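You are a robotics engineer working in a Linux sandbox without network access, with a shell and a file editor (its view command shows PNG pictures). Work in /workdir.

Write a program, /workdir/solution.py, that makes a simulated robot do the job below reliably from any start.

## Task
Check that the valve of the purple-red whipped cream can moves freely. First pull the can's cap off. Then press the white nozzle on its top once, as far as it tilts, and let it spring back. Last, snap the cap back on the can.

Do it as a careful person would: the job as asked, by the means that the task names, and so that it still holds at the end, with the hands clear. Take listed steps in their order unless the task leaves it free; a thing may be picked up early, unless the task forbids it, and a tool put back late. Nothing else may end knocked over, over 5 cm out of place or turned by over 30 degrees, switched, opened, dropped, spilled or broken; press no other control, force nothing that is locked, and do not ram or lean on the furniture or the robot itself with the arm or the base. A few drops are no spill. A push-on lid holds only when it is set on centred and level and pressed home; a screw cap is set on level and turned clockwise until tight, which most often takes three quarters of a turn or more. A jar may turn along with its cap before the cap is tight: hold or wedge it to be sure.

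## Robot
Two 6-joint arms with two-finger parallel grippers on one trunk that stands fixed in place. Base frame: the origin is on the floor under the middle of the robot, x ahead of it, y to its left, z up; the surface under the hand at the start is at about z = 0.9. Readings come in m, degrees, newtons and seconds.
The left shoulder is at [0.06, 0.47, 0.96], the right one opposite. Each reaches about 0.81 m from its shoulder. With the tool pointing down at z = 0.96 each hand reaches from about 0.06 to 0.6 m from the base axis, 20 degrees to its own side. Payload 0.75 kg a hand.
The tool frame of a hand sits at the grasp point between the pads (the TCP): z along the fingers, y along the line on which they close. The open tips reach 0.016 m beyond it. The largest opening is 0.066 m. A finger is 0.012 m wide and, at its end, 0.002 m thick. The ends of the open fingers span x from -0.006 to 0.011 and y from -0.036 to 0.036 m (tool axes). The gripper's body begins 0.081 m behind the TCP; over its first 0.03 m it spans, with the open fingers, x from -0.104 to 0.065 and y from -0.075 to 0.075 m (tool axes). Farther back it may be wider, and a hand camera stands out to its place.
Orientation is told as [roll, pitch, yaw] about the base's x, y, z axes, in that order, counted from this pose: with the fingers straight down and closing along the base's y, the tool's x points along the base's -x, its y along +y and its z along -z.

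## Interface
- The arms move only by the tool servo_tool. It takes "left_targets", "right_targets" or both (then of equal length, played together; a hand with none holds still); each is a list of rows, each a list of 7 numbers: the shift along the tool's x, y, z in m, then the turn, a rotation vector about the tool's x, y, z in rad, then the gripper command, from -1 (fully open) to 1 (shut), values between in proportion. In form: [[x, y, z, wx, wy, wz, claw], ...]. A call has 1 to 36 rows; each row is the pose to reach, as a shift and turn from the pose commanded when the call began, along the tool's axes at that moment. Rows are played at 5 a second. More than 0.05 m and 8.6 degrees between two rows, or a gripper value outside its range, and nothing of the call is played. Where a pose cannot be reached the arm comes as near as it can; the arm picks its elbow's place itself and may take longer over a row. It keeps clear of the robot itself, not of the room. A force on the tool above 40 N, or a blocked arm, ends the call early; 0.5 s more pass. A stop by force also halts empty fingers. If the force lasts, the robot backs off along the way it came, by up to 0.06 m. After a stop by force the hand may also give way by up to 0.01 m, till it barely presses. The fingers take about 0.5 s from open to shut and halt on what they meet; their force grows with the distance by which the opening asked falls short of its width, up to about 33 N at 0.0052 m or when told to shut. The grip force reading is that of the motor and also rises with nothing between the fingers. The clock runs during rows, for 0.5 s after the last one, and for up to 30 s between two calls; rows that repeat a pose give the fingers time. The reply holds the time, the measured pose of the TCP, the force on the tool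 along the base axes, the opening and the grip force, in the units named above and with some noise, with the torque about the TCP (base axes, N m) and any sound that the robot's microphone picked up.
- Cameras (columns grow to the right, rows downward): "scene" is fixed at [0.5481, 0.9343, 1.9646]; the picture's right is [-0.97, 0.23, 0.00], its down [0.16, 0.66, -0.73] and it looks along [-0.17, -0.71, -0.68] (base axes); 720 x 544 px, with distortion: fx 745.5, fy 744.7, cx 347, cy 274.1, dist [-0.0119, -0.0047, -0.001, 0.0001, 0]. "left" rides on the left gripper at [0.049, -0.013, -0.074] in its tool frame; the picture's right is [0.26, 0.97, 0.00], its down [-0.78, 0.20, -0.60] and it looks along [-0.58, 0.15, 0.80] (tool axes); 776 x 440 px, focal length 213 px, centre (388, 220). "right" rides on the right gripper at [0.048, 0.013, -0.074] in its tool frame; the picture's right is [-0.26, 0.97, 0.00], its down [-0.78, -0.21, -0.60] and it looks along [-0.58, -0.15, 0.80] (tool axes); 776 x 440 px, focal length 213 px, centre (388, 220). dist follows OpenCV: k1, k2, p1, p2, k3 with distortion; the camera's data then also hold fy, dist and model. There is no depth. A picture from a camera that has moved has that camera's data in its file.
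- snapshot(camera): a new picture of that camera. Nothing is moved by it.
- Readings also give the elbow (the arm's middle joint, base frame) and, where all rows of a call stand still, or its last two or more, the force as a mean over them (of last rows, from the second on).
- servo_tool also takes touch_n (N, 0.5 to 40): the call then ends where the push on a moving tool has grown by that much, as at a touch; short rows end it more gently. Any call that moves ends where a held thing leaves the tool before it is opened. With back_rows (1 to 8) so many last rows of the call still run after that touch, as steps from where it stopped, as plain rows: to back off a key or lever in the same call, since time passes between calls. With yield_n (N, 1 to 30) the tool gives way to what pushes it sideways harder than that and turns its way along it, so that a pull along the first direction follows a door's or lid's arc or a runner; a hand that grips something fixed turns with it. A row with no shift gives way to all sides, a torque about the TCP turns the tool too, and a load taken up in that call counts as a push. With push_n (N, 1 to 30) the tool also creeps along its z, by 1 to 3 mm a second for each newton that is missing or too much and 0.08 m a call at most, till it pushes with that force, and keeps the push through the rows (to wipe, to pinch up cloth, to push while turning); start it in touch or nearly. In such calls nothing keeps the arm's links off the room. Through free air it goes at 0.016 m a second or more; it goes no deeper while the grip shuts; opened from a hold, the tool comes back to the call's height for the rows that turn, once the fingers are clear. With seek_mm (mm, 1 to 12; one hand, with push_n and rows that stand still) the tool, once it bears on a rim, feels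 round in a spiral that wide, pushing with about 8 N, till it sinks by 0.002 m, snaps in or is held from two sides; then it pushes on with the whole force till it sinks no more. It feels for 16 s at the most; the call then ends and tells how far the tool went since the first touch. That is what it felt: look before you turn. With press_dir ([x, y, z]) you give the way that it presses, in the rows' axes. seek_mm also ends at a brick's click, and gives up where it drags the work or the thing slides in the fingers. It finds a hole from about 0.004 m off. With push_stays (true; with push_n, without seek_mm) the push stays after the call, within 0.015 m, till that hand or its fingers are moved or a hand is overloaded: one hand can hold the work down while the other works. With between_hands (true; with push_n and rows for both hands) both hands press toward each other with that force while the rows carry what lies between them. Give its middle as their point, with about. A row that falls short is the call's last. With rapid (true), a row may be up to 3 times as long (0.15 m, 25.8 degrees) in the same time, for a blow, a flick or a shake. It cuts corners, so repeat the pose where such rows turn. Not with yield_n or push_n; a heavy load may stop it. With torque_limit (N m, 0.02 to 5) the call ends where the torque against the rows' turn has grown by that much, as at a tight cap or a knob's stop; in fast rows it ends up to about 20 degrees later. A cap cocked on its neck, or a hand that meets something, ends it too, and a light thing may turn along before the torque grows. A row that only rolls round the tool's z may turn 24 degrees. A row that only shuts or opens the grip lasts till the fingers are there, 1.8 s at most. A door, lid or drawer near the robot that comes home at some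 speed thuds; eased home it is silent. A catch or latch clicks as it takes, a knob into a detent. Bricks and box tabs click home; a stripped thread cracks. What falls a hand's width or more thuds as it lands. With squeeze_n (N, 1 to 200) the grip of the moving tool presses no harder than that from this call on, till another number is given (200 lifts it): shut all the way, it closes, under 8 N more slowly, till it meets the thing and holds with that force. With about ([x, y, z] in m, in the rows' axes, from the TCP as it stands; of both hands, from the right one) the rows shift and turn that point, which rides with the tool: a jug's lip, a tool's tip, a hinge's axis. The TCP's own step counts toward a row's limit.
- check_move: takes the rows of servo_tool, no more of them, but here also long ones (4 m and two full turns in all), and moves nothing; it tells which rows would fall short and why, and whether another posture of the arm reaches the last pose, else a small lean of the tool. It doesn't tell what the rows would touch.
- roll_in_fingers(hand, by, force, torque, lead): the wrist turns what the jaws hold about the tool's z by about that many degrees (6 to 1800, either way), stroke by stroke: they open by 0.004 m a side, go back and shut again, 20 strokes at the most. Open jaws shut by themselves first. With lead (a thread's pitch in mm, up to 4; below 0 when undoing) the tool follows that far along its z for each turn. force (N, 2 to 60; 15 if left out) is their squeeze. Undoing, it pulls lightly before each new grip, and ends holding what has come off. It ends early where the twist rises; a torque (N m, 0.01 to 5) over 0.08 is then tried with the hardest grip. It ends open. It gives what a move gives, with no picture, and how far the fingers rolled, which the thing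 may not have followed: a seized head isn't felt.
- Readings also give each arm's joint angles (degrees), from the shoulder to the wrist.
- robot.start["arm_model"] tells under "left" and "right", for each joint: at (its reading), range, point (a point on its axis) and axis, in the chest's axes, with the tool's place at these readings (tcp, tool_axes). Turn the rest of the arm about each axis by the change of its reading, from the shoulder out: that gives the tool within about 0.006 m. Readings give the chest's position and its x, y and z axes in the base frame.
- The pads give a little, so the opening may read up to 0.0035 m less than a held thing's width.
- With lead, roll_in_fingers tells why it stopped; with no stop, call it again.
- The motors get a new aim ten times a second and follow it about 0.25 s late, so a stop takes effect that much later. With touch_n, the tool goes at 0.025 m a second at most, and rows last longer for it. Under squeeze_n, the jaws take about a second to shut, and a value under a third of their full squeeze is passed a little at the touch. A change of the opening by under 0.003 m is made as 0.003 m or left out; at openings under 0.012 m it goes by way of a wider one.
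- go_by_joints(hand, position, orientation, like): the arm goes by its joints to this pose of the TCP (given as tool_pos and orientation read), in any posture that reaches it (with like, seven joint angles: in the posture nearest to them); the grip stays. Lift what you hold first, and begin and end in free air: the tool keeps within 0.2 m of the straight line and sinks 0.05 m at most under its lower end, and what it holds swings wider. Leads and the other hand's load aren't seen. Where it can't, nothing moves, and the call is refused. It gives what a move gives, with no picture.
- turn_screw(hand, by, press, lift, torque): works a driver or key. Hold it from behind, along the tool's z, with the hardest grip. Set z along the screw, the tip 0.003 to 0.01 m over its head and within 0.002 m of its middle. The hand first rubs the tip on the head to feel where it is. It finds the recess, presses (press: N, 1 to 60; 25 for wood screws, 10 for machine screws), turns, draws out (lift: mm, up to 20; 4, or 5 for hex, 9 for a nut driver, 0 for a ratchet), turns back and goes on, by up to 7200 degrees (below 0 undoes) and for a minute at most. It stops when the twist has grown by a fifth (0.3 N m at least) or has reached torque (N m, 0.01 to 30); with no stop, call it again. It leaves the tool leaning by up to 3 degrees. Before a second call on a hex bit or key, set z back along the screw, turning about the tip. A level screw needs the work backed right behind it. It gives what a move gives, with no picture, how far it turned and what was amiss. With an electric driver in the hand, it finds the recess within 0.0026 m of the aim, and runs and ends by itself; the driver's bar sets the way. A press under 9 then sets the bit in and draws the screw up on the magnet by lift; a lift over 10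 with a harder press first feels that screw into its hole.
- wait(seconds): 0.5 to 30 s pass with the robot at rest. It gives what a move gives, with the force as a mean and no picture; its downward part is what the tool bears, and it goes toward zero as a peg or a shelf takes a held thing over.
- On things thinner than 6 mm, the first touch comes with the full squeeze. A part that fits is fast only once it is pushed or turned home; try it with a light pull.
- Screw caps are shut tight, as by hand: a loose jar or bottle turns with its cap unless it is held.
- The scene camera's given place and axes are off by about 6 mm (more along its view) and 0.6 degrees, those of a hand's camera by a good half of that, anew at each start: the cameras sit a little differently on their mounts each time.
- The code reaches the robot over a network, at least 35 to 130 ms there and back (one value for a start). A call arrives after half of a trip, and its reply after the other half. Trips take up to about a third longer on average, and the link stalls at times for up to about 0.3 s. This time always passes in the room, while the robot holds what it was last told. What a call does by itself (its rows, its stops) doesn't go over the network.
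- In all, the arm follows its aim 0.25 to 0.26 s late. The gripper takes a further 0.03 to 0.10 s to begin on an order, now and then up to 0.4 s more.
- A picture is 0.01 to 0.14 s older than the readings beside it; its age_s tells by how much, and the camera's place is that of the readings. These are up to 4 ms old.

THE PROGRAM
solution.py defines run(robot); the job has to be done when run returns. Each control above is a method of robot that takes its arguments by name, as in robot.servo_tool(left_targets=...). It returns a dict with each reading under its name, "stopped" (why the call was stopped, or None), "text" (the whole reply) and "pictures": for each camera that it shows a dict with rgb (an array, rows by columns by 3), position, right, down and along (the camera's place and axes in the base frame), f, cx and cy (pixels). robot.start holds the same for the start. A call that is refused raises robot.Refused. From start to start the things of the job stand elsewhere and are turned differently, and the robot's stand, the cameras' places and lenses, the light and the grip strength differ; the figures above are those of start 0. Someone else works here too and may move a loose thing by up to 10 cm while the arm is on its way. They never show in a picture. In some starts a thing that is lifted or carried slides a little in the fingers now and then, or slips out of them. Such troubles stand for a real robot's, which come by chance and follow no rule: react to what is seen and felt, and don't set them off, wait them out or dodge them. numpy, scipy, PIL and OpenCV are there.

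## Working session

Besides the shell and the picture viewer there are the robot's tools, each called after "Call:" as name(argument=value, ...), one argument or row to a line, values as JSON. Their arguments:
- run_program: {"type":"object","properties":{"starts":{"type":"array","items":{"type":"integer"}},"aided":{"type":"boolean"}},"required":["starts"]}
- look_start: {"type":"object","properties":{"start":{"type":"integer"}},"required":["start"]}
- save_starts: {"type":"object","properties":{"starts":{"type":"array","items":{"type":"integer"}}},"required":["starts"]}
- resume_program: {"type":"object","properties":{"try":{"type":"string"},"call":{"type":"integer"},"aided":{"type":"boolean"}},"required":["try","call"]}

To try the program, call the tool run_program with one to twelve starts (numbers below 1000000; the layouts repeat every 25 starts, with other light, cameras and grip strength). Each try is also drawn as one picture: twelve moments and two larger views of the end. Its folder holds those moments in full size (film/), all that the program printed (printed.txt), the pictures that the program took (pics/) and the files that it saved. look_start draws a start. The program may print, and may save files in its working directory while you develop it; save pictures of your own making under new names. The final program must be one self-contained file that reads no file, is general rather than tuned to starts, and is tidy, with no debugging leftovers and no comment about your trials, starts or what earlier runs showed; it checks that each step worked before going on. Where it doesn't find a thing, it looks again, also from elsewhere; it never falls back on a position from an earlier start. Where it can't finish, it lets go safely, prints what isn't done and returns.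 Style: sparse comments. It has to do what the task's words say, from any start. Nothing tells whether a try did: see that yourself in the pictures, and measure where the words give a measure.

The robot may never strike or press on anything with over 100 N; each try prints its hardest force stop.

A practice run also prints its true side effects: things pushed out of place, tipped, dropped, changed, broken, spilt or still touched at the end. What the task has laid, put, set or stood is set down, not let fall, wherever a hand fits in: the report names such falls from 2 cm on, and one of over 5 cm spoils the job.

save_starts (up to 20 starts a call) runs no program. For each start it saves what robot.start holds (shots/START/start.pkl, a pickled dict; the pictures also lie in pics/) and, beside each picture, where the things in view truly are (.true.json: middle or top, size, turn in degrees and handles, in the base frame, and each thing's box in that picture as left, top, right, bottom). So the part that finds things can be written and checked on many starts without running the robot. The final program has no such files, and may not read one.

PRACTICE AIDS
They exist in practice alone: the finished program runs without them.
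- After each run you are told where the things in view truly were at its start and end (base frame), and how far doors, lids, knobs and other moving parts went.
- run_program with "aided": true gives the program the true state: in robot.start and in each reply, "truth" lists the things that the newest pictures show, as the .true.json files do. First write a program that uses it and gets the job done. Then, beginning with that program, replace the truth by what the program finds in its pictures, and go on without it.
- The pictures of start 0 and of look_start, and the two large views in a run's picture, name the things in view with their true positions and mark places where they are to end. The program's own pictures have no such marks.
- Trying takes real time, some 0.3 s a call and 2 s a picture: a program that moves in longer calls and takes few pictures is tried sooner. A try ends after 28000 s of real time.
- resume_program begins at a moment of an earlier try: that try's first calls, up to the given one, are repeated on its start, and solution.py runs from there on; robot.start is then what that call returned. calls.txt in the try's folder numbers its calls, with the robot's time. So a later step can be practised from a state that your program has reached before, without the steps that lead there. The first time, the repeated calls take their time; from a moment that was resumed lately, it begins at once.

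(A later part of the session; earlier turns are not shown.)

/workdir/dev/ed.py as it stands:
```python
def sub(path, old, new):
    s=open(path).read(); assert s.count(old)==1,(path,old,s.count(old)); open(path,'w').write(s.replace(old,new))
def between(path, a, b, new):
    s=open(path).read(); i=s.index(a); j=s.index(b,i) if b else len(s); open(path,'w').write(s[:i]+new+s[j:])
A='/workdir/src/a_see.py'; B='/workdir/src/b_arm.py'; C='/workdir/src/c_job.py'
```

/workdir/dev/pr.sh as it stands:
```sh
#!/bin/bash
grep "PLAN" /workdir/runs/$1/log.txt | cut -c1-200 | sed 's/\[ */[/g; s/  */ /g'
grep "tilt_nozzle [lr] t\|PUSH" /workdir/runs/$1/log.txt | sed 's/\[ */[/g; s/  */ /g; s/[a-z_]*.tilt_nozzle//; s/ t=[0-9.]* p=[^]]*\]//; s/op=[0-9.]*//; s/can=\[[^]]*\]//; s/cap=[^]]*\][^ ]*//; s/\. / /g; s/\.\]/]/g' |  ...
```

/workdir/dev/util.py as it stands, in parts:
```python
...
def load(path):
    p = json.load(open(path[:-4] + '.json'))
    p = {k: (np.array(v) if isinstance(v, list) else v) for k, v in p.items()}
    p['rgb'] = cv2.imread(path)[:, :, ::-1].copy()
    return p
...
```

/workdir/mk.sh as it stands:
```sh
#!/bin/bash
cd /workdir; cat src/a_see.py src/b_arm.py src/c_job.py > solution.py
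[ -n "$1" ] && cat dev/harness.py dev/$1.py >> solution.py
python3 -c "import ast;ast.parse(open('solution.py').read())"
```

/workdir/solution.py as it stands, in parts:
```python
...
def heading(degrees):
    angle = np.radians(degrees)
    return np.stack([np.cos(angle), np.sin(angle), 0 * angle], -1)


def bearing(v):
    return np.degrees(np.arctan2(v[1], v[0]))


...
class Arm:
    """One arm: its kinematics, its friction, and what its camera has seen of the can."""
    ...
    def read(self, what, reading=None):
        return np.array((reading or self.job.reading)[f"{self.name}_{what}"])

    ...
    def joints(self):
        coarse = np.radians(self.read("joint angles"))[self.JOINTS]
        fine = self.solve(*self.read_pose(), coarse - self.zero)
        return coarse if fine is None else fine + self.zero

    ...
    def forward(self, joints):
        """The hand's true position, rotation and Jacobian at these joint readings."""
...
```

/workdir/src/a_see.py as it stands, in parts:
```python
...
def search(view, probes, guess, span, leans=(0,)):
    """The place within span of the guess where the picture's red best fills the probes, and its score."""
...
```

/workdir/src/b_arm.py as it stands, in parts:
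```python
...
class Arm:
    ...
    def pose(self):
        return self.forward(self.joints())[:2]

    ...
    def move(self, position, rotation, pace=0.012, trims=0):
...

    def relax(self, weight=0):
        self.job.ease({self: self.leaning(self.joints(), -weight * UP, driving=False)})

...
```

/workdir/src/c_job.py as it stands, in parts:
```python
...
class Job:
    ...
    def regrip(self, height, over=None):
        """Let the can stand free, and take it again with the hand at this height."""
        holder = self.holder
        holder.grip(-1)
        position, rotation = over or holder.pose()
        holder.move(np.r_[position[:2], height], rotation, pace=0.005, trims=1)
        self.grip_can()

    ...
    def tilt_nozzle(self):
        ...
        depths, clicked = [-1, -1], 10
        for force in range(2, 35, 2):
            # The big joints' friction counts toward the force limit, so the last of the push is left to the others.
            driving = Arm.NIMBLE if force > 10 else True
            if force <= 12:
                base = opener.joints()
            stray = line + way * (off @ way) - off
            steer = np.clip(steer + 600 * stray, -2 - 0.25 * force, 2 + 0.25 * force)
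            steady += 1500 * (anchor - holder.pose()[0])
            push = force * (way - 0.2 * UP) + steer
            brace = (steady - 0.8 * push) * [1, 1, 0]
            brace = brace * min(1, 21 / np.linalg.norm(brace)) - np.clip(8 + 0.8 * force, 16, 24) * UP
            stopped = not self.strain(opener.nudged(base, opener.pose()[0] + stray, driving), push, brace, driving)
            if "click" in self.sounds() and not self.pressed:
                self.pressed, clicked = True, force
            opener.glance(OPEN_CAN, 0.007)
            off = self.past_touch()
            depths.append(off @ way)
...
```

Call:
run_program(
  starts=[68,67],
  aided=true,
)

```text
start 68: the program ran to its end; ended at 155 s after 145 calls; force stops 0; side effects: none; picture: runs/048_start68/film.png
truly, at the start (base frame, m): whipped cream can middle [0.299, -0.117, 0.984], turned -4.0 degrees; can cap middle [0.299, -0.117, 1.088], turned -4.0 degrees; kitchen scale tare button middle [0.448, 0.649, 0.919], slid to -0.0 (shut 0.0, open 0.002); measuring jug middle [0.325, 0.74, 0.972], turned -80.0 degrees; stemless glass middle [0.62, 0.49, 0.96], turned -92.0 degrees; kitchen scale middle [0.53, 0.71, 0.909], turned -86.0 degrees; top utensil unit drawer middle [0.473, 0.58, 0.78], slid to 0.0 (shut 0.0, open 0.475)
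truly, at the end (base frame, m): whipped cream can middle [0.299, -0.117, 0.984], turned -4.0 degrees; cream nozzle middle [0.299, -0.117, 1.083], turned to 0.0 degrees (shut 0.0, open 14.0); valve stem middle [0.299, -0.117, 1.068], turned to -0.0 degrees (shut -14.0, open 14.0); can cap middle [0.28, -0.266, 0.919], turned -4.0 degrees; banana slice middle [0.635, -0.098, 0.937], turned 74.0 degrees; mixer bowl middle [0.62, -0.528, 1.016], turned -90.0 degrees; banana slice middle [0.647, -0.069, 0.934], turned -38.0 degrees; banana slice middle [0.666, -0.126, 0.939], turned -150.0 degrees; banana slice middle [0.667, -0.048, 0.931], turned -120.0 degrees; banana slice middle [0.666, -0.096, 0.931], turned 46.0 degrees
truly, parts that move: kitchen scale tare button slides from 0 (shut) to 2 (open) mm: -0 at the start, -0 to -0 on the way, -0 at the end; top utensil unit drawer slides from 0 (shut) to 475 (open) mm: 0 at the start, 0 to 0 on the way, 0 at the end; cream nozzle turns from 0 (shut) to 14 (open) degrees: -0 at the start, -0 to 14 on the way, 0 at the end; valve stem turns from -14 (shut) to 14 (open) degrees: -0 at the start, -1.1 to 6.1 on the way, -0 at the end

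start 67: the program ran to its end; ended at 188 s after 151 calls; force stops 1, the hardest at 40 N; side effects: none; picture: runs/048_start67/film.png
truly, at the start (base frame, m): whipped cream can middle [0.598, 0.012, 0.984], turned -92.0 degrees; can cap middle [0.598, 0.012, 1.088], turned -92.0 degrees
truly, at the end (base frame, m): whipped cream can middle [0.595, 0.018, 0.984], turned -89.0 degrees; cream nozzle middle [0.595, 0.018, 1.083], turned to -0.0 degrees (shut 0.0, open 14.0); valve stem middle [0.595, 0.018, 1.068], turned to -0.0 degrees (shut -14.0, open 14.0); can cap middle [0.548, 0.249, 0.919], turned -93.0 degrees; banana slice middle [0.835, 0.002, 0.937], turned 74.0 degrees; banana slice middle [0.866, -0.026, 0.939], turned -150.0 degrees; banana slice middle [0.847, 0.031, 0.934], turned -38.0 degrees; banana slice middle [0.866, 0.004, 0.931], turned 46.0 degrees; banana slice middle [0.867, 0.052, 0.931], turned -120.0 degrees; banana slice middle [0.897, -0.021, 0.932], turned 129.0 degrees; embossed plate middle [0.902, 0.026, 0.929], turned -78.0 degrees; glass of banana pudding middle [0.915, 0.173, 0.98], turned -92.0 degrees; banana slice middle [0.927, -0.031, 0.934], turned -65.0 degrees; stand mixer beater middle [0.82, -0.41, 1.031], turned to 0.0 degrees (shut 0.0, open 180.0); banana slice middle [0.928, 0.001, 0.946], turned -93.0 degrees; banana slice middle [0.926, 0.0, 0.939], turned -176.0 degrees
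truly, parts that move: cream nozzle turns from 0 (shut) to 14 (open) degrees: 0 at the start, 0 to 12.3 on the way, -0 at the end; valve stem turns from -14 (shut) to 14 (open) degrees: 0 at the start, -1.5 to 2.5 on the way, -0 at the end; stand mixer beater turns from 0 (shut) to 180 (open) degrees: 0 at the start, 0 to 0 on the way, 0 at the end
```

```bash
cd /workdir && ./mk.sh; dev/pr.sh 048_start67 260; dev/pr.sh 046_start67 220; sed -n '/carry.move/,/take_cap\|close_in/p' runs/048_start67/log.txt | head -24 | sed 's/  */ /g' | cut -c1-170
```

```text
 PLAN turn=-94 holder=right cost=4.6 side=-1 shift=[-34.5 80. 0. ] askew=13 [1.7 65.2 0. ] [1.4 63.5 0. ] [0.2 -36.8 34. ] [0.4 -28.8 28. ]
#59  l F=[-7 5 -5]  /0/-94.0  noz=0.1,0.0   PUSH 2 [-0.5 -1.7 -0.8] [0.2 0 -0.1 0.6 0.2 -0.4] [2.6 1 12.8] [-0.6 -1.1 -0.2]
#61  l F=[-12 10 -5]  /0/-94.0  noz=2.1,0.8   PUSH 4 [2.1 -2 2.2] [0.3 0.1 -0.5 1.7 0.2 -1.5] [0.8 -1.1 13.1] [-0.6 -1.1 -0.2]
#63  l F=[-8 9 1]  /0/-94.0  noz=3.2,1.0   PUSH 6 [3.8 -2.3 2.8] [0.4 0.1 -0.6 1.6 0 -1.2] [5.6 3.3 12.6] [-0.6 -1 -0.4]
#65  l F=[-10 14 4]  /0/-94.0  noz=5.9,-0.5   PUSH 8 [3.6 -0.5 0.5] [0.3 0.5 -0.7 1.7 -0.2 -0.9] [-11 -17 13.3] [-0.6 -1 -0.4]
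#67  l F=[-11 18 2]  /0/-94.0  noz=7.7,-1.5 ['heard: click']   PUSH 10 [4.8 0.8 0.3] [0.3 0.9 -1.2 2.2 -0.2 -1.2] [2.4 -5.1 11.4] [-0.9 -0.6 -0.3]
#69  l F=[-8 17 -1]  /0/-94.0  noz=8.5,-0.9   PUSH 12 [4.9 0.4 -0.1] [0.4 0.8 -1.3 2 0.4 -1 ] [-4.2 -11.2 12.8] [-0.5 -0.8 -0.7]
#71  l F=[-10 18 -1]  /0/-94.0  noz=10.0,-0.0   PUSH 14 [6 -0 0.2] [0.4 0.9 -1.5 2.5 0.5 -1.7] [-9.1 -18.3 13.6] [-0.5 -0.9 -0.6]
#73  l F=[2 11 7]  /0/-94.0  noz=12.3,2.5   PUSH 16 [7.7 -1.1 0.3] [0.6 0.9 -1.4 2.1 0.3 -1.9] [-8.2 -18.3 18.5] [-1.1 -0.8 -0.8]
#75  l F=[0 3 0]  /1/-94.0  noz=2.2,-0.6 stopped in row 3 (right hand): the force on the tool passed its limit at 40 N (the readings are from after the stop); the commanded pose is now the measured one   PUSH 18 [2.1 0.7 0.3] [0 0.9 -1.2 2.4 -0.5 -2.1] [8.5 7.
#77  l F=[11 -6 0]  /2/-94.0  noz=0.0,0.0  
 PLAN turn=-94 holder=right cost=4.6 side=-1 shift=[-33.6 80. 0. ] askew=14 [1.7 65.2 0. ] [1.4 63.5 0. ] [0.2 -36.9 34. ] [0.4 -28.9 28. ]
#59  l F=[2 0 0]  /0/-92.0  noz=0.1,0.2   PUSH 2 [-0.7 -2.2 -0.9] [0.3 0 0 -0.4 -0.2 0.3] [-1.6 4.3 12.1] [0.3 -1.2 0.2]
#61  l F=[-4 6 0]  /0/-92.0  noz=1.2,0.4   PUSH 4 [2.3 -2.7 4.2] [0.7 0 -0.5 -1.4 -0.5 1.1] [-4 -0.7 12.8] [0.3 -1 0.3]
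#63  l F=[-7 8 4]  /1/-93.0  noz=3.6,1.3   PUSH 6 [3.7 -2.7 3.5] [0.9 0.3 -0.4 -2 -1.3 1.6] [7.2 8.8 10.1] [-0.4 -0.2 0.2]
#65  l F=[-5 10 9]  /1/-93.0  noz=7.0,0.9   PUSH 8 [3.7 -0.2 -2.2] [0.8 1.1 -0.7 -2.9 -1.7 2.7] [5.2 1.8 9.6] [-1.2 1.1 -0 ]
#67  l F=[-12 20 0]  /2/-93.0  noz=8.0,-2.9   PUSH 10 [3.4 2.3 -2.8] [0.9 1.6 -1.2 -4.2 -1.7 3.9] [-0.1 -7.2 9.5] [-1.4 1.5 -0.6]
#69  l F=[-10 19 -2]  /2/-93.0  noz=9.3,-0.5 ['heard: click']   PUSH 12 [4.9 2.7 -0.8] [1.1 1.7 -1.4 -4.9 -2.2 4 ] [-2.4 -12.8 12.6] [-1.2 1.7 -1.1]
#71  l F=[-2 15 2]  /1/-93.0  noz=12.9,-0.9   PUSH 14 [8.1 4 0.2] [1.3 1.7 -1.5 -5.2 -2.4 3.9] [-7.7 -23.4 14.5] [0 1 -0.9]
#73  l F=[-8 23 -3]  /1/-92.0  noz=14.0,2.2   PUSH 16 [9.1 2.5 0.7] [1.5 1.7 -1.5 -6 -2.3 4.3] [-10.9 -25.1 17.6] [-0.5 0.9 -0.9]
#75  l F=[1 18 3]  /1/-92.0  noz=14.0,3.2   PUSH 18 [9.3 1.9 1.1] [1.5 1.7 -1.6 -4.8 -2.4 3.1] [-8.9 -25.3 18.1] [-0.6 0.9 -0.8]
#77  l F=[5 16 6]  /1/-91.0  noz=14.0,1.7   PUSH 20 [10.2 3.5 2.5] [1.6 1.7 -1.6 -5.4 -2.7 3.9] [-11.6 -30.9 18.7] [0.1 0.5 -0.5]
#79  l F=[10 16 10]  /1/-91.0  noz=14.0,1.7   PUSH 22 [10.2 3.7 2.6] [1.6 1.7 -1.6 -5.6 -2.8 4.4] [-6.1 -26 19.5] [0.1 0.4 -0.2]
#81  l F=[-2 33 0]  /1/-91.0  noz=13.7,1.6   PUSH 24 [10 3.7 2.3] [1.7 1.7 -1.7 -5.9 -2.3 5.1] [2.6 -15.7 20.4] [0.2 0.1 0.1]
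#83  l F=[-3 33 4]  /2/-91.0  noz=14.0,3.2   PUSH 26 [10.1 2.8 2.3] [1.7 1.7 -1.8 -5.2 -2.2 4.2] [-6.7 -23.1 18.8] [0.1 0.3 0.3]
#85  l F=[12 -10 0]  /1/-91.0  noz=0.0,0.0  
#25 carry/move r t=38.8 p=[ 636. -13.7 1027.1] F=[ 1 1 -11] op=64.7 can=[599 11 988]/2/-92.0 cap=[ 601 13 1092]/2/-92.0 
#26 carry/move r t=40.0 p=[ 634.3 -13.4 1040.7] F=[ 2 2 -10] op=64.7 can=[ 597 12 1001]/1/-92.0 cap=[ 598 13 1105]/1/-92.0 
 move miss=[-0.3 -0. -3. ] 0.9deg q=[ 31 47 57 -70 -31 67]
#27 carry/move r t=43.4 p=[ 600.9 65.6 1035.7] F=[-17 -18 3] op=64.7 can=[566 91 998]/1/-94.0 cap=[ 566 90 1102]/1/-94.0 
#28 carry/move r t=44.8 p=[ 600.2 65.7 1034. ] F=[ 22 22 -11] op=64.7 can=[564 91 997]/1/-94.0 cap=[ 565 90 1101]/1/-94.0 
 move miss=[ 1.2 -0.9 -1.5] 0.6deg q=[ 40 52 49 -64 -20 64]
#29 carry/move r t=47.0 p=[ 598.4 68.5 1020.6] F=[-4 -3 5] op=64.7 can=[564 93 984]/1/-94.0 cap=[ 563 92 1088]/1/-94.0 
 move miss=[-0.3 1.6 4.4] 0.6deg q=[ 40 53 49 -60 -21 59]
#30 grip/relax r t=48.4 p=[ 598.5 68.1 1020.1] F=[14 13 -7] op=64.7 can=[564 93 984]/1/-94.0 cap=[ 563 92 1088]/1/-94.0 
#31 regrip/grip r t=49.7 p=[ 598.7 67.9 1020. ] F=[16 15 -6] op=65.9 can=[565 94 984]/0/-94.0 cap=[ 565 94 1088]/0/-94.0 
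#32 regrip/move r t=51.3 p=[ 598. 65.8 1037.1] F=[ 5 4 -9] op=65.9 can=[565 94 984]/0/-94.0 cap=[ 565 94 1088]/0/-94.0 
#33 regrip/move r t=52.7 p=[ 598. 66.2 1038.6] F=[-14 -15 6] op=65.9 can=[565 94 984]/0/-94.0 cap=[ 565 94 1088]/0/-94.0 
 move miss=[-0.8 -1.5 5.3] 0.6deg q=[ 40 52 49 -62 -20 61]
#34 grip/relax r t=54.1 p=[ 598.4 66. 1040.4] F=[ 7 8 -1] op=65.9 can=[565 94 984]/0/-94.0 cap=[ 565 94 1088]/0/-94.0 
#35 grip_can/grip r t=55.6 p=[ 597.9 66.5 1040.4] F=[-3 -3 0] op=64.0 can=[565 94 984]/0/-94.0 cap=[ 565 94 1088]/0/-94.0 
#36 take_can/hold_down r t=57.4 p=[ 598.4 67.5 1040.8] F=[-11 -9 13] op=64.0 can=[566 94 984]/0/-94.0 cap=[ 566 95 1088]/0/-94.0 
#37 track/glance snap left
 loc can [77 84 84 84 84] seat=[ 569.8 108.9 1065.7] lean=[ 0.3 -0.1] moved=[0.8 2.4 0.1]
#38 close_in/move l t=59.7 p=[ 534.1 130.6 1085.7] F=[-14 7 -3] op=65.9 can=[566 94 984]/0/-94.0 cap=[ 566 95 1088]/0/-94.0 
#143 carry/move r t=171.7 p=[ 596.6 66.6 1024.3] F=[ 1 0 -11] op=64.9 can=[563 95 994]/1/-92.0 cap=[548 249 919]/0/-93.0 noz=-0.0,-0.0 
#144 carry/move r t=172.8 p=[ 596.4 66.7 1033.4] F=[ 7 5 -10] op=64.9 can=[ 564 96 1003]/0/-93.0 cap=[548 249 919]/0/-93.0 noz=-0.0,0.0 
 move miss=[ 0.1 0.2 -1.5] 0.5deg q=[ 40 52 50 -63 -20 60]
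#145 carry/move r t=176.2 p=[ 635.5 -10.2 1043.6] F=[23 16 -9] op=64.9 can=[ 601 21 1011]/2/-91.0 cap=[548 249 919]/0/-93.0 noz=0.0,-0.0 
#146 carry/move r t=177.4 p=[ 634.1 -13.1 1038.7] F=[26 18 -8] op=64.9 can=[ 599 17 1006]/2/-91.0 cap=[548 249 919]/0/-93.0 noz=0.0,-0.0 
```

```bash
cd /workdir && cat > dev/hs.py <<'EOF'
import sys,re,glob,pickle,types; sys.path[:0]=['dev','.']
from solution import *
vec=lambda s: np.array([float(x) for x in s.split()])
rows=[]
for d in sorted(sum((glob.glob(f'/workdir/runs/{a}*') for a in sys.argv[1:]),[])):
    T=open(d+'/log.txt').read()
    if 'PUSH' not in T: continue
    L=pickle.load(open(d+'/spy.pkl','rb'))
    name=re.findall(r'holder=(\w+)',T)[-1]; turn=float(re.findall(r'PLAN turn=(\S+)',T)[-1])
    ns=[int(n) for n in re.findall(r'#(\d+) \S*tilt_nozzle [lr] ',T)][:-1]
    job=types.SimpleNamespace(robot=types.SimpleNamespace(start=L[0]),reading=L[0])
    res=[]
    for nm in (name,{'left':'right','right':'left'}[name]):
        job.reading=L[0]; a=Arm(job,nm); job.reading=L[ns[0]]; q=a.joints(); p,R,J=a.forward(q)
        rad=heading(bearing(p-a.points[0])); C=J[:3]/a.STIFFNESS@J[:3].T; k=rad@np.linalg.inv(C)@rad/1000
        F=np.array([L[n][nm+'_wrist_force'] for n in ns if not L[n]['stopped']]); r=F@rad; x=np.arange(len(r))
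        res.append((np.degrees(q[2]),k,np.std(r-np.polyval(np.polyfit(x,r,1),x)),np.linalg.norm(F,axis=1).max(),rad@heading(turn),r[:2].mean(),r[-3:].mean()))
    st=re.findall(r'tilt_nozzle.*stopped in row \d+ \((\w+)',T)
    rows.append((res[0][1],d[-11:],res,[('H' if s==name else 'O') for s in st],2*len(ns)))
for k,d,res,st,f in sorted(rows,key=lambda r:r[0]):
    print(d,' | '.join('el%3.0f k%4.1f sd%4.1f max%3.0f c%4.1f r%3.0f>%3.0f'%r for r in res),f,*st)
EOF
python3 dev/hs.py 035 041 045 046 047 048
```

```text
041_start49 el135 k 6.3 sd 1.8 max 24 c-0.9 r -3>-17 | el 70 k 5.7 sd 5.0 max 26 c-0.1 r 12> 10 18
047_start49 el135 k 6.3 sd 1.0 max 29 c-0.9 r -4>-12 | el 70 k 5.7 sd 7.9 max 30 c-0.1 r  5> 13 18
041_start55 el127 k 6.7 sd 2.5 max 31 c-1.0 r -6>-23 | el 69 k 5.8 sd 6.3 max 31 c 0.4 r -3>-14 30
046_start55 el127 k 6.7 sd 1.9 max 29 c-1.0 r -4>-18 | el 69 k 5.8 sd 4.9 max 29 c 0.4 r -8>-13 26
046_start61 el120 k 7.0 sd 2.0 max 32 c 1.0 r  2> 18 | el 59 k 4.4 sd 7.2 max 39 c-0.4 r -8> 24 22 O
041_start51 el119 k 7.1 sd 2.6 max 28 c-1.0 r -0>-21 | el 63 k 6.4 sd 7.2 max 35 c 0.4 r -5>-13 34
046_start62 el119 k 7.1 sd 2.2 max 30 c 1.0 r  5> 21 | el 60 k 6.2 sd 6.9 max 32 c-0.3 r  9> 10 28
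035_start37 el119 k 7.1 sd 1.3 max 26 c 1.0 r  1> 21 | el 61 k 6.2 sd 5.9 max 25 c-0.3 r 11>  6 26
035_start41 el111 k 7.4 sd 1.4 max 23 c 1.0 r  2> 13 | el 64 k 4.2 sd 4.7 max 25 c-0.4 r  2> 12 16
035_start46 el115 k 7.6 sd 2.1 max 29 c 0.6 r -3> 11 | el 88 k 3.9 sd 4.7 max 25 c 0.4 r  1>  0 28
041_start54 el107 k 7.7 sd 1.9 max 24 c 0.9 r -0> 15 | el 69 k 4.0 sd 5.8 max 32 c-0.6 r -7> 20 20
047_start54 el107 k 7.8 sd 1.1 max 31 c 0.9 r  3> 20 | el 68 k 4.0 sd 5.1 max 29 c-0.6 r  2> 18 26
035_start38 el109 k 7.9 sd 3.4 max 23 c 1.0 r  2> 14 | el 67 k 4.6 sd 8.6 max 27 c-0.4 r  9> 16 20
035_start44 el109 k 8.0 sd 1.8 max 26 c 0.9 r  2> 17 | el 75 k 4.5 sd 7.5 max 29 c 0.1 r -6>  0 26
041_start60 el108 k 8.1 sd 2.5 max 26 c 1.0 r  2> 17 | el 80 k 4.0 sd 5.3 max 24 c-0.3 r  5> 10 22
047_start60 el109 k 8.1 sd 3.8 max 33 c 1.0 r  4> 21 | el 80 k 4.1 sd 4.5 max 29 c-0.4 r  7> 13 24
035_start39 el100 k 8.7 sd 2.6 max 26 c-0.9 r -2>-18 | el 85 k 4.0 sd 3.7 max 24 c 0.6 r  4>-17 20
048_start68 el102 k 8.9 sd 1.8 max 32 c 0.5 r  5> 10 | el113 k 3.9 sd 3.4 max 23 c 0.4 r -6>-10 26
035_start43 el102 k 8.9 sd 3.9 max 33 c 0.5 r -4> 15 | el113 k 3.9 sd 2.1 max 24 c 0.4 r  3> -9 30
035_start40 el103 k 9.1 sd 3.0 max 31 c 0.8 r  4> 15 | el 93 k 4.0 sd 2.8 max 26 c 0.2 r -1> -3 28
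046_start70 el 91 k10.0 sd 3.3 max 33 c-0.8 r -3>-16 | el 62 k 5.9 sd 8.2 max 34 c 0.6 r-16>-12 26
035_start45 el 91 k10.0 sd 2.4 max 26 c-0.8 r -4>-17 | el 61 k 5.8 sd 5.0 max 19 c 0.6 r  4> -6 20
041_start58 el 95 k10.1 sd 2.0 max 32 c 0.7 r  3> 15 | el 71 k 4.4 sd 6.3 max 25 c 0.6 r-11>-11 26
035_start48 el 94 k10.2 sd 3.4 max 27 c-0.6 r -1> -3 | el 84 k 3.7 sd 1.5 max 19 c-0.6 r -0> 10 18
041_start57 el 92 k10.6 sd 3.1 max 25 c 0.7 r  1>  7 | el103 k 3.9 sd 3.2 max 19 c 0.4 r -1> -4 22
046_start53 el 92 k10.6 sd 4.1 max 32 c-1.0 r  1>-17 | el 47 k 7.5 sd 9.5 max 34 c-0.0 r -7>  3 26
041_start53 el 92 k10.6 sd 2.7 max 25 c-1.0 r -1>-21 | el 47 k 7.5 sd 8.7 max 28 c-0.0 r -8> -1 30 O
046_start52 el 77 k12.8 sd 3.6 max 32 c 1.0 r -3> 20 | el 87 k 3.8 sd 4.9 max 24 c-0.5 r  5> 12 26
041_start52 el 77 k12.9 sd 2.3 max 29 c 1.0 r  3> 23 | el 87 k 3.8 sd 5.3 max 30 c-0.5 r  1> 14 26
035_start47 el 81 k13.0 sd 3.3 max 25 c-0.6 r  2>  6 | el 61 k 4.7 sd 5.6 max 27 c-0.8 r -2> 15 16 O
047_start56 el 86 k13.3 sd 4.3 max 37 c-1.0 r -9>-22 | el 83 k 4.0 sd 4.2 max 23 c-0.2 r -1> 10 20
041_start56 el 86 k13.5 sd 4.0 max 33 c-1.0 r -8>-23 | el 84 k 4.1 sd 2.9 max 24 c-0.2 r  2>  9 20
041_start59 el 80 k14.9 sd 2.5 max 26 c-0.9 r -2>-19 | el 86 k 4.2 sd 4.5 max 19 c 0.4 r -2> -6 18
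047_start59 el 80 k15.0 sd 4.0 max 30 c-0.9 r -4>-17 | el 87 k 4.3 sd 2.7 max 25 c 0.4 r  2>-12 24
035_start42 el 66 k17.6 sd 2.7 max 32 c-0.7 r -1>-27 | el 70 k 6.1 sd 4.9 max 24 c 0.5 r -1> -9 24
045_start67 el 52 k27.3 sd 7.2 max 37 c-0.8 r  8>-23 | el 77 k 5.6 sd 4.8 max 22 c 0.5 r -8>-13 24
046_start67 el 50 k28.3 sd 8.5 max 38 c-0.8 r -1>-18 | el 77 k 5.7 sd 7.0 max 33 c 0.5 r -2>-13 26
048_start67 el 48 k30.9 sd 6.6 max 27 c-0.8 r  1>-16 | el 77 k 5.6 sd 4.7 max 21 c 0.5 r-12>-13 18 H
041_start50 el 58 k31.9 sd 6.9 max 28 c 0.7 r  8>  4 | el104 k 4.0 sd 2.0 max 21 c 0.5 r -4>-12 22
047_start50 el 57 k32.4 sd 6.2 max 24 c 0.7 r-11>  0 | el103 k 4.0 sd 2.7 max 18 c 0.5 r -6> -9 18
```

```bash
cd /workdir && python3 - <<'EOF'
exec(open('/workdir/dev/ed.py').read())
sub(C,'''            steady += 1500 * (anchor - holder.pose()[0])
''','''            steady += 1500 * (anchor - holder.pose()[0]) + 0.8 * holder.overload()
''')
sub(B,'''    def relax(self, weight=0):''','''    def overload(self):
        """The force along the arm beyond what is safe; the straighter the arm, the more its reading jumps."""
        along = heading(bearing(self.pose()[0] - self.points[0]))
        load, safe = self.read("wrist_force") @ along, 0.2 * np.degrees(self.joints()[2])
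        return (load - np.clip(load, -safe, safe)) * along

    def relax(self, weight=0):''')
sub(C,"holder.move(np.r_[position[:2], height], rotation, pace=0.005, trims=1)","holder.move(np.r_[position[:2], height], rotation, pace=0.005, trims=2)")
EOF
./mk.sh x1
```

```text
(no output)
```

Call:
run_program(
  starts=[67,92,117,142,75,100,77,78,81,80],
  aided=true,
)

```text
start 67: the program ran to its end; ended at 165 s after 138 calls; force stops 0; side effects: none; picture: runs/049_start67/film.png
truly, at the start (base frame, m): whipped cream can middle [0.598, 0.012, 0.984], turned -92.0 degrees; can cap middle [0.598, 0.012, 1.088], turned -92.0 degrees
truly, at the end (base frame, m): whipped cream can middle [0.597, 0.011, 0.984], turned -91.0 degrees; can cap middle [0.597, 0.011, 1.088], turned -89.0 degrees; banana slice middle [0.835, 0.002, 0.937], turned 74.0 degrees; banana slice middle [0.866, -0.026, 0.939], turned -150.0 degrees; banana slice middle [0.847, 0.031, 0.934], turned -38.0 degrees; banana slice middle [0.866, 0.004, 0.931], turned 46.0 degrees; banana slice middle [0.867, 0.052, 0.931], turned -120.0 degrees; banana slice middle [0.897, -0.021, 0.932], turned 129.0 degrees; embossed plate middle [0.902, 0.026, 0.929], turned -78.0 degrees; stand mixer beater middle [0.82, -0.41, 1.031], turned to 0.0 degrees (shut 0.0, open 180.0); banana slice middle [0.927, -0.031, 0.934], turned -65.0 degrees; mixer bowl middle [0.82, -0.428, 1.016], turned -90.0 degrees; banana slice middle [0.928, 0.001, 0.946], turned -93.0 degrees; banana slice middle [0.926, 0.0, 0.939], turned -176.0 degrees; banana slice middle [0.925, 0.0, 0.931], turned 101.0 degrees; banana slice middle [0.918, 0.032, 0.939], turned 99.0 degrees
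truly, parts that move: cream nozzle turns from 0 (shut) to 14 (open) degrees: 0 at the start, 0 to 14 on the way, 0 at the end; valve stem turns from -14 (shut) to 14 (open) degrees: 0 at the start, 0 to 6.5 on the way, 0 at the end; stand mixer beater turns from 0 (shut) to 180 (open) degrees: 0 at the start, 0 to 0 on the way, 0 at the end

start 92: the program ran to its end; ended at 180 s after 151 calls; force stops 0; side effects: none; picture: runs/049_start92/film.png
truly, at the start (base frame, m): whipped cream can middle [0.598, 0.012, 0.984], turned -92.0 degrees
truly, at the end (base frame, m): whipped cream can middle [0.598, 0.011, 0.984], turned -86.0 degrees; can cap middle [0.598, 0.011, 1.088], turned -91.0 degrees; banana slice middle [0.835, 0.002, 0.937], turned 74.0 degrees; banana slice middle [0.866, -0.026, 0.939], turned -150.0 degrees; banana slice middle [0.847, 0.031, 0.934], turned -38.0 degrees; banana slice middle [0.866, 0.004, 0.931], turned 46.0 degrees; banana slice middle [0.867, 0.052, 0.931], turned -120.0 degrees; banana slice middle [0.897, -0.021, 0.932], turned 129.0 degrees; embossed plate middle [0.902, 0.026, 0.929], turned -78.0 degrees; stand mixer beater middle [0.82, -0.41, 1.031], turned to 0.0 degrees (shut 0.0, open 180.0); banana slice middle [0.927, -0.03, 0.934], turned -65.0 degrees; mixer bowl middle [0.82, -0.428, 1.016], turned -90.0 degrees; banana slice middle [0.928, 0.002, 0.946], turned -93.0 degrees; banana slice middle [0.926, 0.0, 0.939], turned -176.0 degrees; banana slice middle [0.925, 0.0, 0.931], turned 101.0 degrees; banana slice middle [0.918, 0.032, 0.939], turned 99.0 degrees
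truly, parts that move: cream nozzle turns from 0 (shut) to 14 (open) degrees: 0 at the start, 0 to 14 on the way, 0 at the end; valve stem turns from -14 (shut) to 14 (open) degrees: 0 at the start, -0.5 to 2.8 on the way, 0 at the end; stand mixer beater turns from 0 (shut) to 180 (open) degrees: 0 at the start, 0 to 0 on the way, 0 at the end

start 117: the program ran to its end; ended at 166 s after 142 calls; force stops 0; side effects: none; picture: runs/049_start117/film.png
truly, at the start (base frame, m): whipped cream can middle [0.598, 0.012, 0.984], turned -92.0 degrees
truly, at the end (base frame, m): whipped cream can middle [0.59, 0.002, 0.984], turned -66.0 degrees; can cap middle [0.59, 0.002, 1.088], turned -50.0 degrees; banana slice middle [0.835, 0.002, 0.937], turned 74.0 degrees; banana slice middle [0.866, -0.026, 0.939], turned -150.0 degrees; banana slice middle [0.847, 0.031, 0.934], turned -38.0 degrees; banana slice middle [0.866, 0.004, 0.931], turned 46.0 degrees; banana slice middle [0.867, 0.052, 0.931], turned -120.0 degrees; banana slice middle [0.897, -0.021, 0.932], turned 129.0 degrees; stand mixer beater middle [0.82, -0.41, 1.031], turned to 0.0 degrees (shut 0.0, open 180.0); embossed plate middle [0.902, 0.026, 0.929], turned -78.0 degrees; mixer bowl middle [0.82, -0.428, 1.016], turned -90.0 degrees; banana slice middle [0.927, -0.03, 0.934], turned -65.0 degrees; banana slice middle [0.928, 0.002, 0.946], turned -93.0 degrees; banana slice middle [0.926, 0.0, 0.939], turned -176.0 degrees; banana slice middle [0.925, 0.0, 0.931], turned 101.0 degrees; banana slice middle [0.918, 0.032, 0.939], turned 99.0 degrees
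truly, parts that move: cream nozzle turns from 0 (shut) to 14 (open) degrees: 0 at the start, 0 to 14 on the way, 0 at the end; valve stem turns from -14 (shut) to 14 (open) degrees: -0 at the start, -0 to 6.6 on the way, 0 at the end; stand mixer beater turns from 0 (shut) to 180 (open) degrees: 0 at the start, 0 to 0 on the way, 0 at the end

start 142: the program ran to its end; ended at 167 s after 137 calls; force stops 0; side effects: none; picture: runs/049_start142/film.png
truly, at the start (base frame, m): whipped cream can middle [0.598, 0.012, 0.984], turned -92.0 degrees; can cap middle [0.598, 0.012, 1.088], turned -92.0 degrees
truly, at the end (base frame, m): whipped cream can middle [0.602, 0.012, 0.984], turned -89.0 degrees; can cap middle [0.602, 0.012, 1.088], turned -109.0 degrees; banana slice middle [0.835, 0.002, 0.937], turned 74.0 degrees; banana slice middle [0.866, -0.026, 0.939], turned -150.0 degrees; banana slice middle [0.847, 0.031, 0.934], turned -38.0 degrees; banana slice middle [0.866, 0.004, 0.931], turned 46.0 degrees; banana slice middle [0.867, 0.052, 0.931], turned -120.0 degrees; banana slice middle [0.897, -0.021, 0.932], turned 129.0 degrees; embossed plate middle [0.902, 0.026, 0.929], turned -78.0 degrees; banana slice middle [0.927, -0.031, 0.934], turned -65.0 degrees; banana slice middle [0.928, 0.001, 0.946], turned -93.0 degrees; mixer bowl middle [0.82, -0.428, 1.016], turned -90.0 degrees; banana slice middle [0.926, 0.0, 0.939], turned -176.0 degrees; banana slice middle [0.925, 0.0, 0.931], turned 101.0 degrees; banana slice middle [0.918, 0.032, 0.939], turned 99.0 degrees; banana slice middle [0.928, 0.034, 0.94], turned -81.0 degrees
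truly, parts that move: cream nozzle turns from 0 (shut) to 14 (open) degrees: 0 at the start, 0 to 14 on the way, 0 at the end; valve stem turns from -14 (shut) to 14 (open) degrees: 0 at the start, -0.2 to 9 on the way, 0 at the end

start 75: the program ran to its end; ended at 119 s after 115 calls; force stops 0; side effects: none; picture: runs/049_start75/film.png
truly, at the start (base frame, m): whipped cream can middle [0.446, -0.182, 0.984], turned -17.0 degrees; can cap middle [0.446, -0.182, 1.088], turned -17.0 degrees; measuring jug middle [0.375, 0.69, 0.972], turned -80.0 degrees; kitchen scale tare button middle [0.498, 0.599, 0.919], slid to -0.0 (shut 0.0, open 0.002); kitchen scale middle [0.58, 0.66, 0.909], turned -86.0 degrees; stemless glass middle [0.67, 0.44, 0.96], turned -92.0 degrees
truly, at the end (base frame, m): whipped cream can middle [0.446, -0.184, 0.984], turned -14.0 degrees; can cap middle [0.446, -0.184, 1.088], turned -15.0 degrees; banana slice middle [0.685, -0.148, 0.937], turned 74.0 degrees; banana slice middle [0.697, -0.119, 0.934], turned -38.0 degrees; banana slice middle [0.717, -0.098, 0.931], turned -120.0 degrees; banana slice middle [0.716, -0.146, 0.931], turned 46.0 degrees; banana slice middle [0.716, -0.176, 0.939], turned -150.0 degrees; embossed plate middle [0.752, -0.124, 0.929], turned -78.0 degrees; glass of banana pudding middle [0.765, 0.023, 0.98], turned -92.0 degrees; banana slice middle [0.768, -0.118, 0.939], turned 99.0 degrees; banana slice middle [0.776, -0.084, 0.932], turned 74.0 degrees; banana slice middle [0.78, -0.054, 0.94], turned -10.0 degrees; banana slice middle [0.778, -0.148, 0.946], turned -93.0 degrees; banana slice middle [0.776, -0.15, 0.939], turned -176.0 degrees; banana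 slice middle [0.775, -0.15, 0.931], turned 101.0 degrees; banana slice middle [0.776, -0.181, 0.934], turned -65.0 degrees
truly, parts that move: kitchen scale tare button slides from 0 (shut) to 2 (open) mm: -0 at the start, -0 to -0 on the way, -0 at the end; stand mixer beater turns from 0 (shut) to 180 (open) degrees: 0 at the start, 0 to 0 on the way, 0 at the end; cream nozzle turns from 0 (shut) to 14 (open) degrees: -0 at the start, -0 to 14 on the way, 0 at the end; valve stem turns from -14 (shut) to 14 (open) degrees: -0 at the start, -2.2 to 3.3 on the way, 0 at the end

start 100: the program ran to its end; ended at 119 s after 104 calls; force stops 0; side effects: none; picture: runs/049_start100/film.png
truly, at the start (base frame, m): whipped cream can middle [0.446, -0.182, 0.984], turned -17.0 degrees; can cap middle [0.446, -0.182, 1.088], turned -17.0 degrees; measuring jug middle [0.375, 0.69, 0.972], turned -80.0 degrees; kitchen scale tare button middle [0.498, 0.599, 0.919], slid to -0.0 (shut 0.0, open 0.002); kitchen scale middle [0.58, 0.66, 0.909], turned -86.0 degrees; stemless glass middle [0.67, 0.44, 0.96], turned -92.0 degrees
truly, at the end (base frame, m): whipped cream can middle [0.445, -0.182, 0.984], turned -15.0 degrees; can cap middle [0.445, -0.182, 1.088], turned -15.0 degrees; banana slice middle [0.685, -0.148, 0.937], turned 74.0 degrees; banana slice middle [0.697, -0.119, 0.934], turned -38.0 degrees; banana slice middle [0.716, -0.146, 0.931], turned 46.0 degrees; banana slice middle [0.716, -0.176, 0.939], turned -150.0 degrees; embossed plate middle [0.752, -0.124, 0.929], turned -78.0 degrees; banana slice middle [0.768, -0.118, 0.939], turned 99.0 degrees; banana slice middle [0.776, -0.084, 0.932], turned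 74.0 degrees; banana slice middle [0.778, -0.148, 0.946], turned -93.0 degrees; banana slice middle [0.776, -0.15, 0.939], turned -176.0 degrees; banana slice middle [0.775, -0.15, 0.931], turned 101.0 degrees; banana slice middle [0.777, -0.18, 0.934], turned -65.0 degrees; wooden cutting board middle [0.784, -0.099, 0.91], turned -92.0 degrees; stand mixer beater middle [0.67, -0.56, 1.031], turned to 0.0 degrees (shut 0.0, open 180.0)
truly, parts that move: kitchen scale tare button slides from 0 (shut) to 2 (open) mm: -0 at the start, -0 to -0 on the way, -0 at the end; stand mixer beater turns from 0 (shut) to 180 (open) degrees: 0 at the start, 0 to 0 on the way, 0 at the end; cream nozzle turns from 0 (shut) to 14 (open) degrees: -0 at the start, -0 to 14 on the way, -0 at the end; valve stem turns from -14 (shut) to 14 (open) degrees: -0 at the start, -0.1 to 1.1 on the way, 0 at the end

start 77: the program ran to its end; ended at 126 s after 112 calls; force stops 0; side effects: none; picture: runs/049_start77/film.png
truly, at the start (base frame, m): whipped cream can middle [0.438, -0.126, 0.984], turned -76.0 degrees; can cap middle [0.438, -0.126, 1.088], turned -76.0 degrees; measuring jug middle [0.375, 0.64, 0.972], turned -80.0 degrees; kitchen scale tare button middle [0.498, 0.549, 0.919], slid to -0.0 (shut 0.0, open 0.002); kitchen scale middle [0.58, 0.61, 0.909], turned -86.0 degrees; stemless glass middle [0.67, 0.39, 0.96], turned -92.0 degrees
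truly, at the end (base frame, m): whipped cream can middle [0.438, -0.127, 0.984], turned -75.0 degrees; can cap middle [0.438, -0.127, 1.088], turned -59.0 degrees; vanilla wafer middle [0.763, -0.011, 1.009], turned -114.0 degrees; banana slice middle [0.697, -0.169, 0.934], turned -38.0 degrees; banana slice middle [0.685, -0.198, 0.937], turned 74.0 degrees; banana slice middle [0.717, -0.148, 0.931], turned -120.0 degrees; glass of banana pudding middle [0.765, -0.027, 0.98], turned -92.0 degrees; banana slice middle [0.751, -0.109, 0.936], turned 159.0 degrees; banana slice middle [0.716, -0.196, 0.931], turned 46.0 degrees; banana slice middle [0.716, -0.226, 0.939], turned -150.0 degrees; banana slice middle [0.78, -0.104, 0.94], turned -10.0 degrees; embossed plate middle [0.752, -0.174, 0.929], turned -78.0 degrees; banana slice middle [0.776, -0.134, 0.932], turned 74.0 degrees; banana slice middle [0.768, -0.168, 0.939], turned 99.0 degrees; banana slice middle [0.747, -0.221, 0.932], turned 129.0 degrees; banana slice middle [0.778, -0.166, 0.94], turned -81.0 degrees
truly, parts that move: kitchen scale tare button slides from 0 (shut) to 2 (open) mm: -0 at the start, -0 to -0 on the way, -0 at the end; cream nozzle turns from 0 (shut) to 14 (open) degrees: -0 at the start, -0 to 14 on the way, 0 at the end; valve stem turns from -14 (shut) to 14 (open) degrees: -0 at the start, -4.4 to -0 on the way, -0 at the end

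start 78: the program ran to its end; ended at 119 s after 107 calls; force stops 0; side effects: none; picture: runs/049_start78/film.png
truly, at the start (base frame, m): whipped cream can middle [0.55, -0.02, 0.984], turned -132.0 degrees
truly, at the end (base frame, m): whipped cream can middle [0.549, -0.02, 0.984], turned -132.0 degrees; can cap middle [0.549, -0.02, 1.088], turned -129.0 degrees; banana slice middle [0.885, -0.048, 0.937], turned 74.0 degrees
truly, parts that move: cream nozzle turns from 0 (shut) to 14 (open) degrees: 0 at the start, 0 to 14 on the way, 0 at the end; valve stem turns from -14 (shut) to 14 (open) degrees: 0 at the start, -0.2 to 1.9 on the way, -0 at the end

start 81: the program ran to its end; ended at 110 s after 103 calls; force stops 0; side effects: none; picture: runs/049_start81/film.png
truly, at the start (base frame, m): whipped cream can middle [0.448, 0.095, 0.984], turned -141.0 degrees; can cap middle [0.448, 0.095, 1.088], turned -141.0 degrees; stand mixer beater middle [0.67, -0.56, 1.031], turned to 0.0 degrees (shut 0.0, open 180.0); mixer bowl middle [0.67, -0.578, 1.016], turned -90.0 degrees
truly, at the end (base frame, m): whipped cream can middle [0.446, 0.094, 0.984], turned -139.0 degrees; can cap middle [0.446, 0.094, 1.088], turned -153.0 degrees; banana slice middle [0.685, -0.148, 0.937], turned 74.0 degrees; banana slice middle [0.697, -0.119, 0.934], turned -38.0 degrees; banana slice middle [0.717, -0.098, 0.931], turned -120.0 degrees; banana slice middle [0.716, -0.146, 0.931], turned 46.0 degrees; banana slice middle [0.716, -0.176, 0.939], turned -150.0 degrees; banana slice middle [0.751, -0.059, 0.936], turned 159.0 degrees; glass of banana pudding middle [0.765, 0.023, 0.98], turned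 -92.0 degrees; embossed plate middle [0.752, -0.124, 0.929], turned -78.0 degrees; banana slice middle [0.747, -0.171, 0.932], turned 129.0 degrees; banana slice middle [0.768, -0.118, 0.939], turned 99.0 degrees; banana slice middle [0.78, -0.054, 0.94], turned -10.0 degrees; banana slice middle [0.776, -0.084, 0.932], turned 74.0 degrees; banana slice middle [0.778, -0.116, 0.94], turned -81.0 degrees; banana slice middle [0.778, -0.148, 0.946], turned -93.0 degrees
truly, parts that move: stand mixer beater turns from 0 (shut) to 180 (open) degrees: 0 at the start, 0 to 0 on the way, 0 at the end; cream nozzle turns from 0 (shut) to 14 (open) degrees: -0 at the start, -0 to 14 on the way, 0 at the end; valve stem turns from -14 (shut) to 14 (open) degrees: 0 at the start, -0.1 to 0.8 on the way, -0 at the end

start 80: the program ran to its end; ended at 120 s after 117 calls; force stops 0; side effects: none; picture: runs/049_start80/film.png
truly, at the start (base frame, m): whipped cream can middle [0.405, 0.076, 0.984], turned 124.0 degrees; can cap middle [0.405, 0.076, 1.088], turned 124.0 degrees; stand mixer beater middle [0.72, -0.56, 1.031], turned to 0.0 degrees (shut 0.0, open 180.0)
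truly, at the end (base frame, m): whipped cream can middle [0.405, 0.076, 0.984], turned 123.0 degrees; can cap middle [0.405, 0.076, 1.088], turned 124.0 degrees; banana slice middle [0.735, -0.148, 0.937], turned 74.0 degrees
truly, parts that move: stand mixer beater turns from 0 (shut) to 180 (open) degrees: 0 at the start, 0 to 0 on the way, 0 at the end; cream nozzle turns from 0 (shut) to 14 (open) degrees: -0 at the start, -0 to 14 on the way, 0 at the end; valve stem turns from -14 (shut) to 14 (open) degrees: 0 at the start, -2.8 to 0.1 on the way, 0 at the end
```

```bash
cd /workdir && ./mk.sh; python3 dev/pl.py 049 | cut -c1-230; grep -h NOTE runs/049*/log.txt; python3 dev/hs.py 049 | cut -c1-70; for k in 117 92; do echo == $k; grep PLAN runs/049_start$k/log.txt | sed 's/  */ /g'; python3 - $k <<'EOF'
import re,sys
last=None
for l in open(f'/workdir/runs/049_start{sys.argv[1]}/log.txt'):
    m=re.search(r'^(#\d+ \S+ \w).*op=(\S+) can=\[([^]]*)\]/(\S+)/(\S+)',l)
    if m:
        y=float(m.group(5))
        if last is None or abs(y-last)>=2: print(m.group(1),m.group(2),m.group(3),m.group(4),y); last=y
EOF
done
```

```text
_start100 - rel=42 8:7.7/0.1n12.1* 10:9.4/0.1n14.0 12:9.1/0.1n14.0 14:8.8/0.2n14.0 16:8.6/0.3n14.0 18:8.9/0.5n14.0
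_start117 C rel=-156 8:2.9/0.1n5.6 10:3.0/0.4n7.7 12:3.6/0.5n8.2 14:5.5/0.5n10.6* 16:6.9/0.4n12.2 18:8.3/0.4n13.9 20:8.3/0.6n14.0 22:8.4/0.7n14.0 24:8.4/0.7n14.0 26:8.7/1.1n14.0 28:9.1/1.3n14.0 30:9.0/1.5n14.0
_start142 C rel=-155 8:2.3/-0.1n4.2 10:3.9/-0.1n6.7 12:6.2/-0.1n7.5 14:6.3/0.1n8.2 16:7.2/0.1n9.3* 18:7.7/0.3n10.3 20:8.9/0.4n12.2 22:9.7/0.5n13.7 24:10.1/0.8n13.9 26:10.2/0.9n14.0 28:10.3/1.1n14.0 30:10.4/1.1n13.7 32:10.6/1.2n14.
_start67 C rel=-158 8:3.1/0.0n5.5 10:5.1/-0.1n8.7* 12:4.7/0.0n8.6 14:5.5/0.0n9.5 16:6.6/0.0n11.7 18:7.4/0.0n12.5 20:8.0/0.1n13.6 22:8.3/0.3n13.7 24:8.7/0.9n14.0 26:8.7/1.2n14.0 28:8.7/1.5n14.0
_start75 - rel=42 8:3.2/-0.0n4.1 10:4.6/0.1n6.8 12:5.5/0.1n8.0 14:6.3/0.2n9.2* 16:6.9/0.2n9.7 18:7.4/0.2n10.4 20:8.3/0.4n12.6 22:8.4/0.6n12.5 24:9.6/0.7n13.5 26:9.7/1.0n14.0 28:9.7/1.3n14.0
_start77 - rel=-1 8:2.9/0.0n7.2 10:3.7/0.1n8.2 12:4.9/0.2n10.1* 14:6.7/0.3n12.8 16:7.4/0.3n13.8 18:7.8/0.3n14.0 20:7.7/0.7n14.0 22:8.2/1.0n14.0 24:8.2/1.5n14.0
_start78 - rel=175 8:7.6/-0.1n14.0 10:7.6/-0.2n14.0 12:7.7/-0.3n14.0 14:7.5/-0.4n14.0
_start80 - rel=172 8:4.4/-0.1n6.7 10:6.5/-0.1n8.9* 12:6.2/-0.2n9.9 14:8.2/-0.2n12.6 16:8.6/-0.1n13.1 18:8.9/-0.0n14.0 20:8.9/0.1n14.0 22:9.2/0.1n14.0 24:9.3/0.2n14.0 26:8.9/0.3n14.0
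_start81 - rel=163 8:3.9/-0.0n8.4* 10:5.4/-0.0n10.7 12:6.8/0.2n12.8 14:7.4/0.4n14.0 16:7.4/0.7n14.0 18:7.2/1.3n14.0
_start92 C rel=-159 8:3.4/0.1n4.1 10:3.7/0.4n6.0 12:4.3/0.5n7.1 14:5.8/0.4n9.6* 16:6.3/0.4n10.1 18:7.0/0.3n12.0 20:8.0/0.2n13.4 22:8.4/0.5n14.0 24:8.5/0.7n14.0 26:8.5/1.0n14.0 28:8.5/1.2n13.9 30:8.4/1.6n13.4
049_start80 el127 k 6.7 sd 1.9 max 29 c-1.0 r -3>-20 | el 69 k 5.7 sd 
049_start78 el 92 k10.7 sd 5.3 max 30 c-1.0 r -7>-23 | el 48 k 7.5 sd1
049_start77 el 77 k13.0 sd 4.6 max 31 c 1.0 r  5> 18 | el 88 k 3.8 sd 
049_start81 el 86 k13.3 sd 2.6 max 26 c-1.0 r -4>-11 | el 83 k 4.0 sd 
49_start117 el 70 k15.8 sd 4.0 max 33 c-0.7 r -8>-21 | el 72 k 5.8 sd 
49_start142 el 65 k18.6 sd 5.4 max 28 c-0.7 r  3>-15 | el 70 k 6.0 sd 
049_start92 el 50 k27.0 sd 9.5 max 37 c-0.8 r 11>-18 | el 77 k 5.6 sd 
049_start67 el 51 k28.4 sd 9.8 max 37 c-0.8 r -9> -6 | el 77 k 5.6 sd 
49_start100 el 58 k32.1 sd 5.1 max 25 c 0.7 r  2>  3 | el103 k 4.0 sd 
049_start75 el 57 k33.2 sd 7.0 max 34 c 0.7 r  7>  9 | el104 k 4.0 sd 
== 117
 PLAN turn=-93 holder=right cost=4.1 side=-1 shift=[-51.2 40. 0. ] askew=17 [ 1.6 65.4 0. ] [ 0.5 62.5 0. ] [ 0.4 -40.7 34. ] [ 0.4 -32.7 28. ]
#2 survey/travel l 65.9 598  12 984 0 -92.0
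#26 carry/move r 64.8  547   53 1001 1 -94.0
#93 press_nozzle/tilt_nozzle l 34.9 547  50 985 2 -92.0
#136 carry/move r 64.5 591  14 984 1 -87.0
#142 back_off/move r 65.9 590   2 984 0 -66.0
== 92
 PLAN turn=-95 holder=right cost=4.3 side=-1 shift=[-33.9 80. 0. ] askew=12 [ 1.6 65.3 0. ] [ 1.2 63.6 0. ] [ 0.2 -37. 34. ] [ 0.4 -29. 28. ]
#2 survey/travel l 66.1 598  12 984 0 -92.0
#38 take_can/hold_down r 65.0 564  92 984 0 -94.0
#86 press_nozzle/tilt_nozzle l 34.7 563  91 984 1 -92.0
#90 press_nozzle/tilt_nozzle l 34.7 562  91 985 1 -90.0
#143 carry/move r 64.4 560  92 993 1 -88.0
#145 carry/move r 64.4 596  11 999 1 -86.0
```

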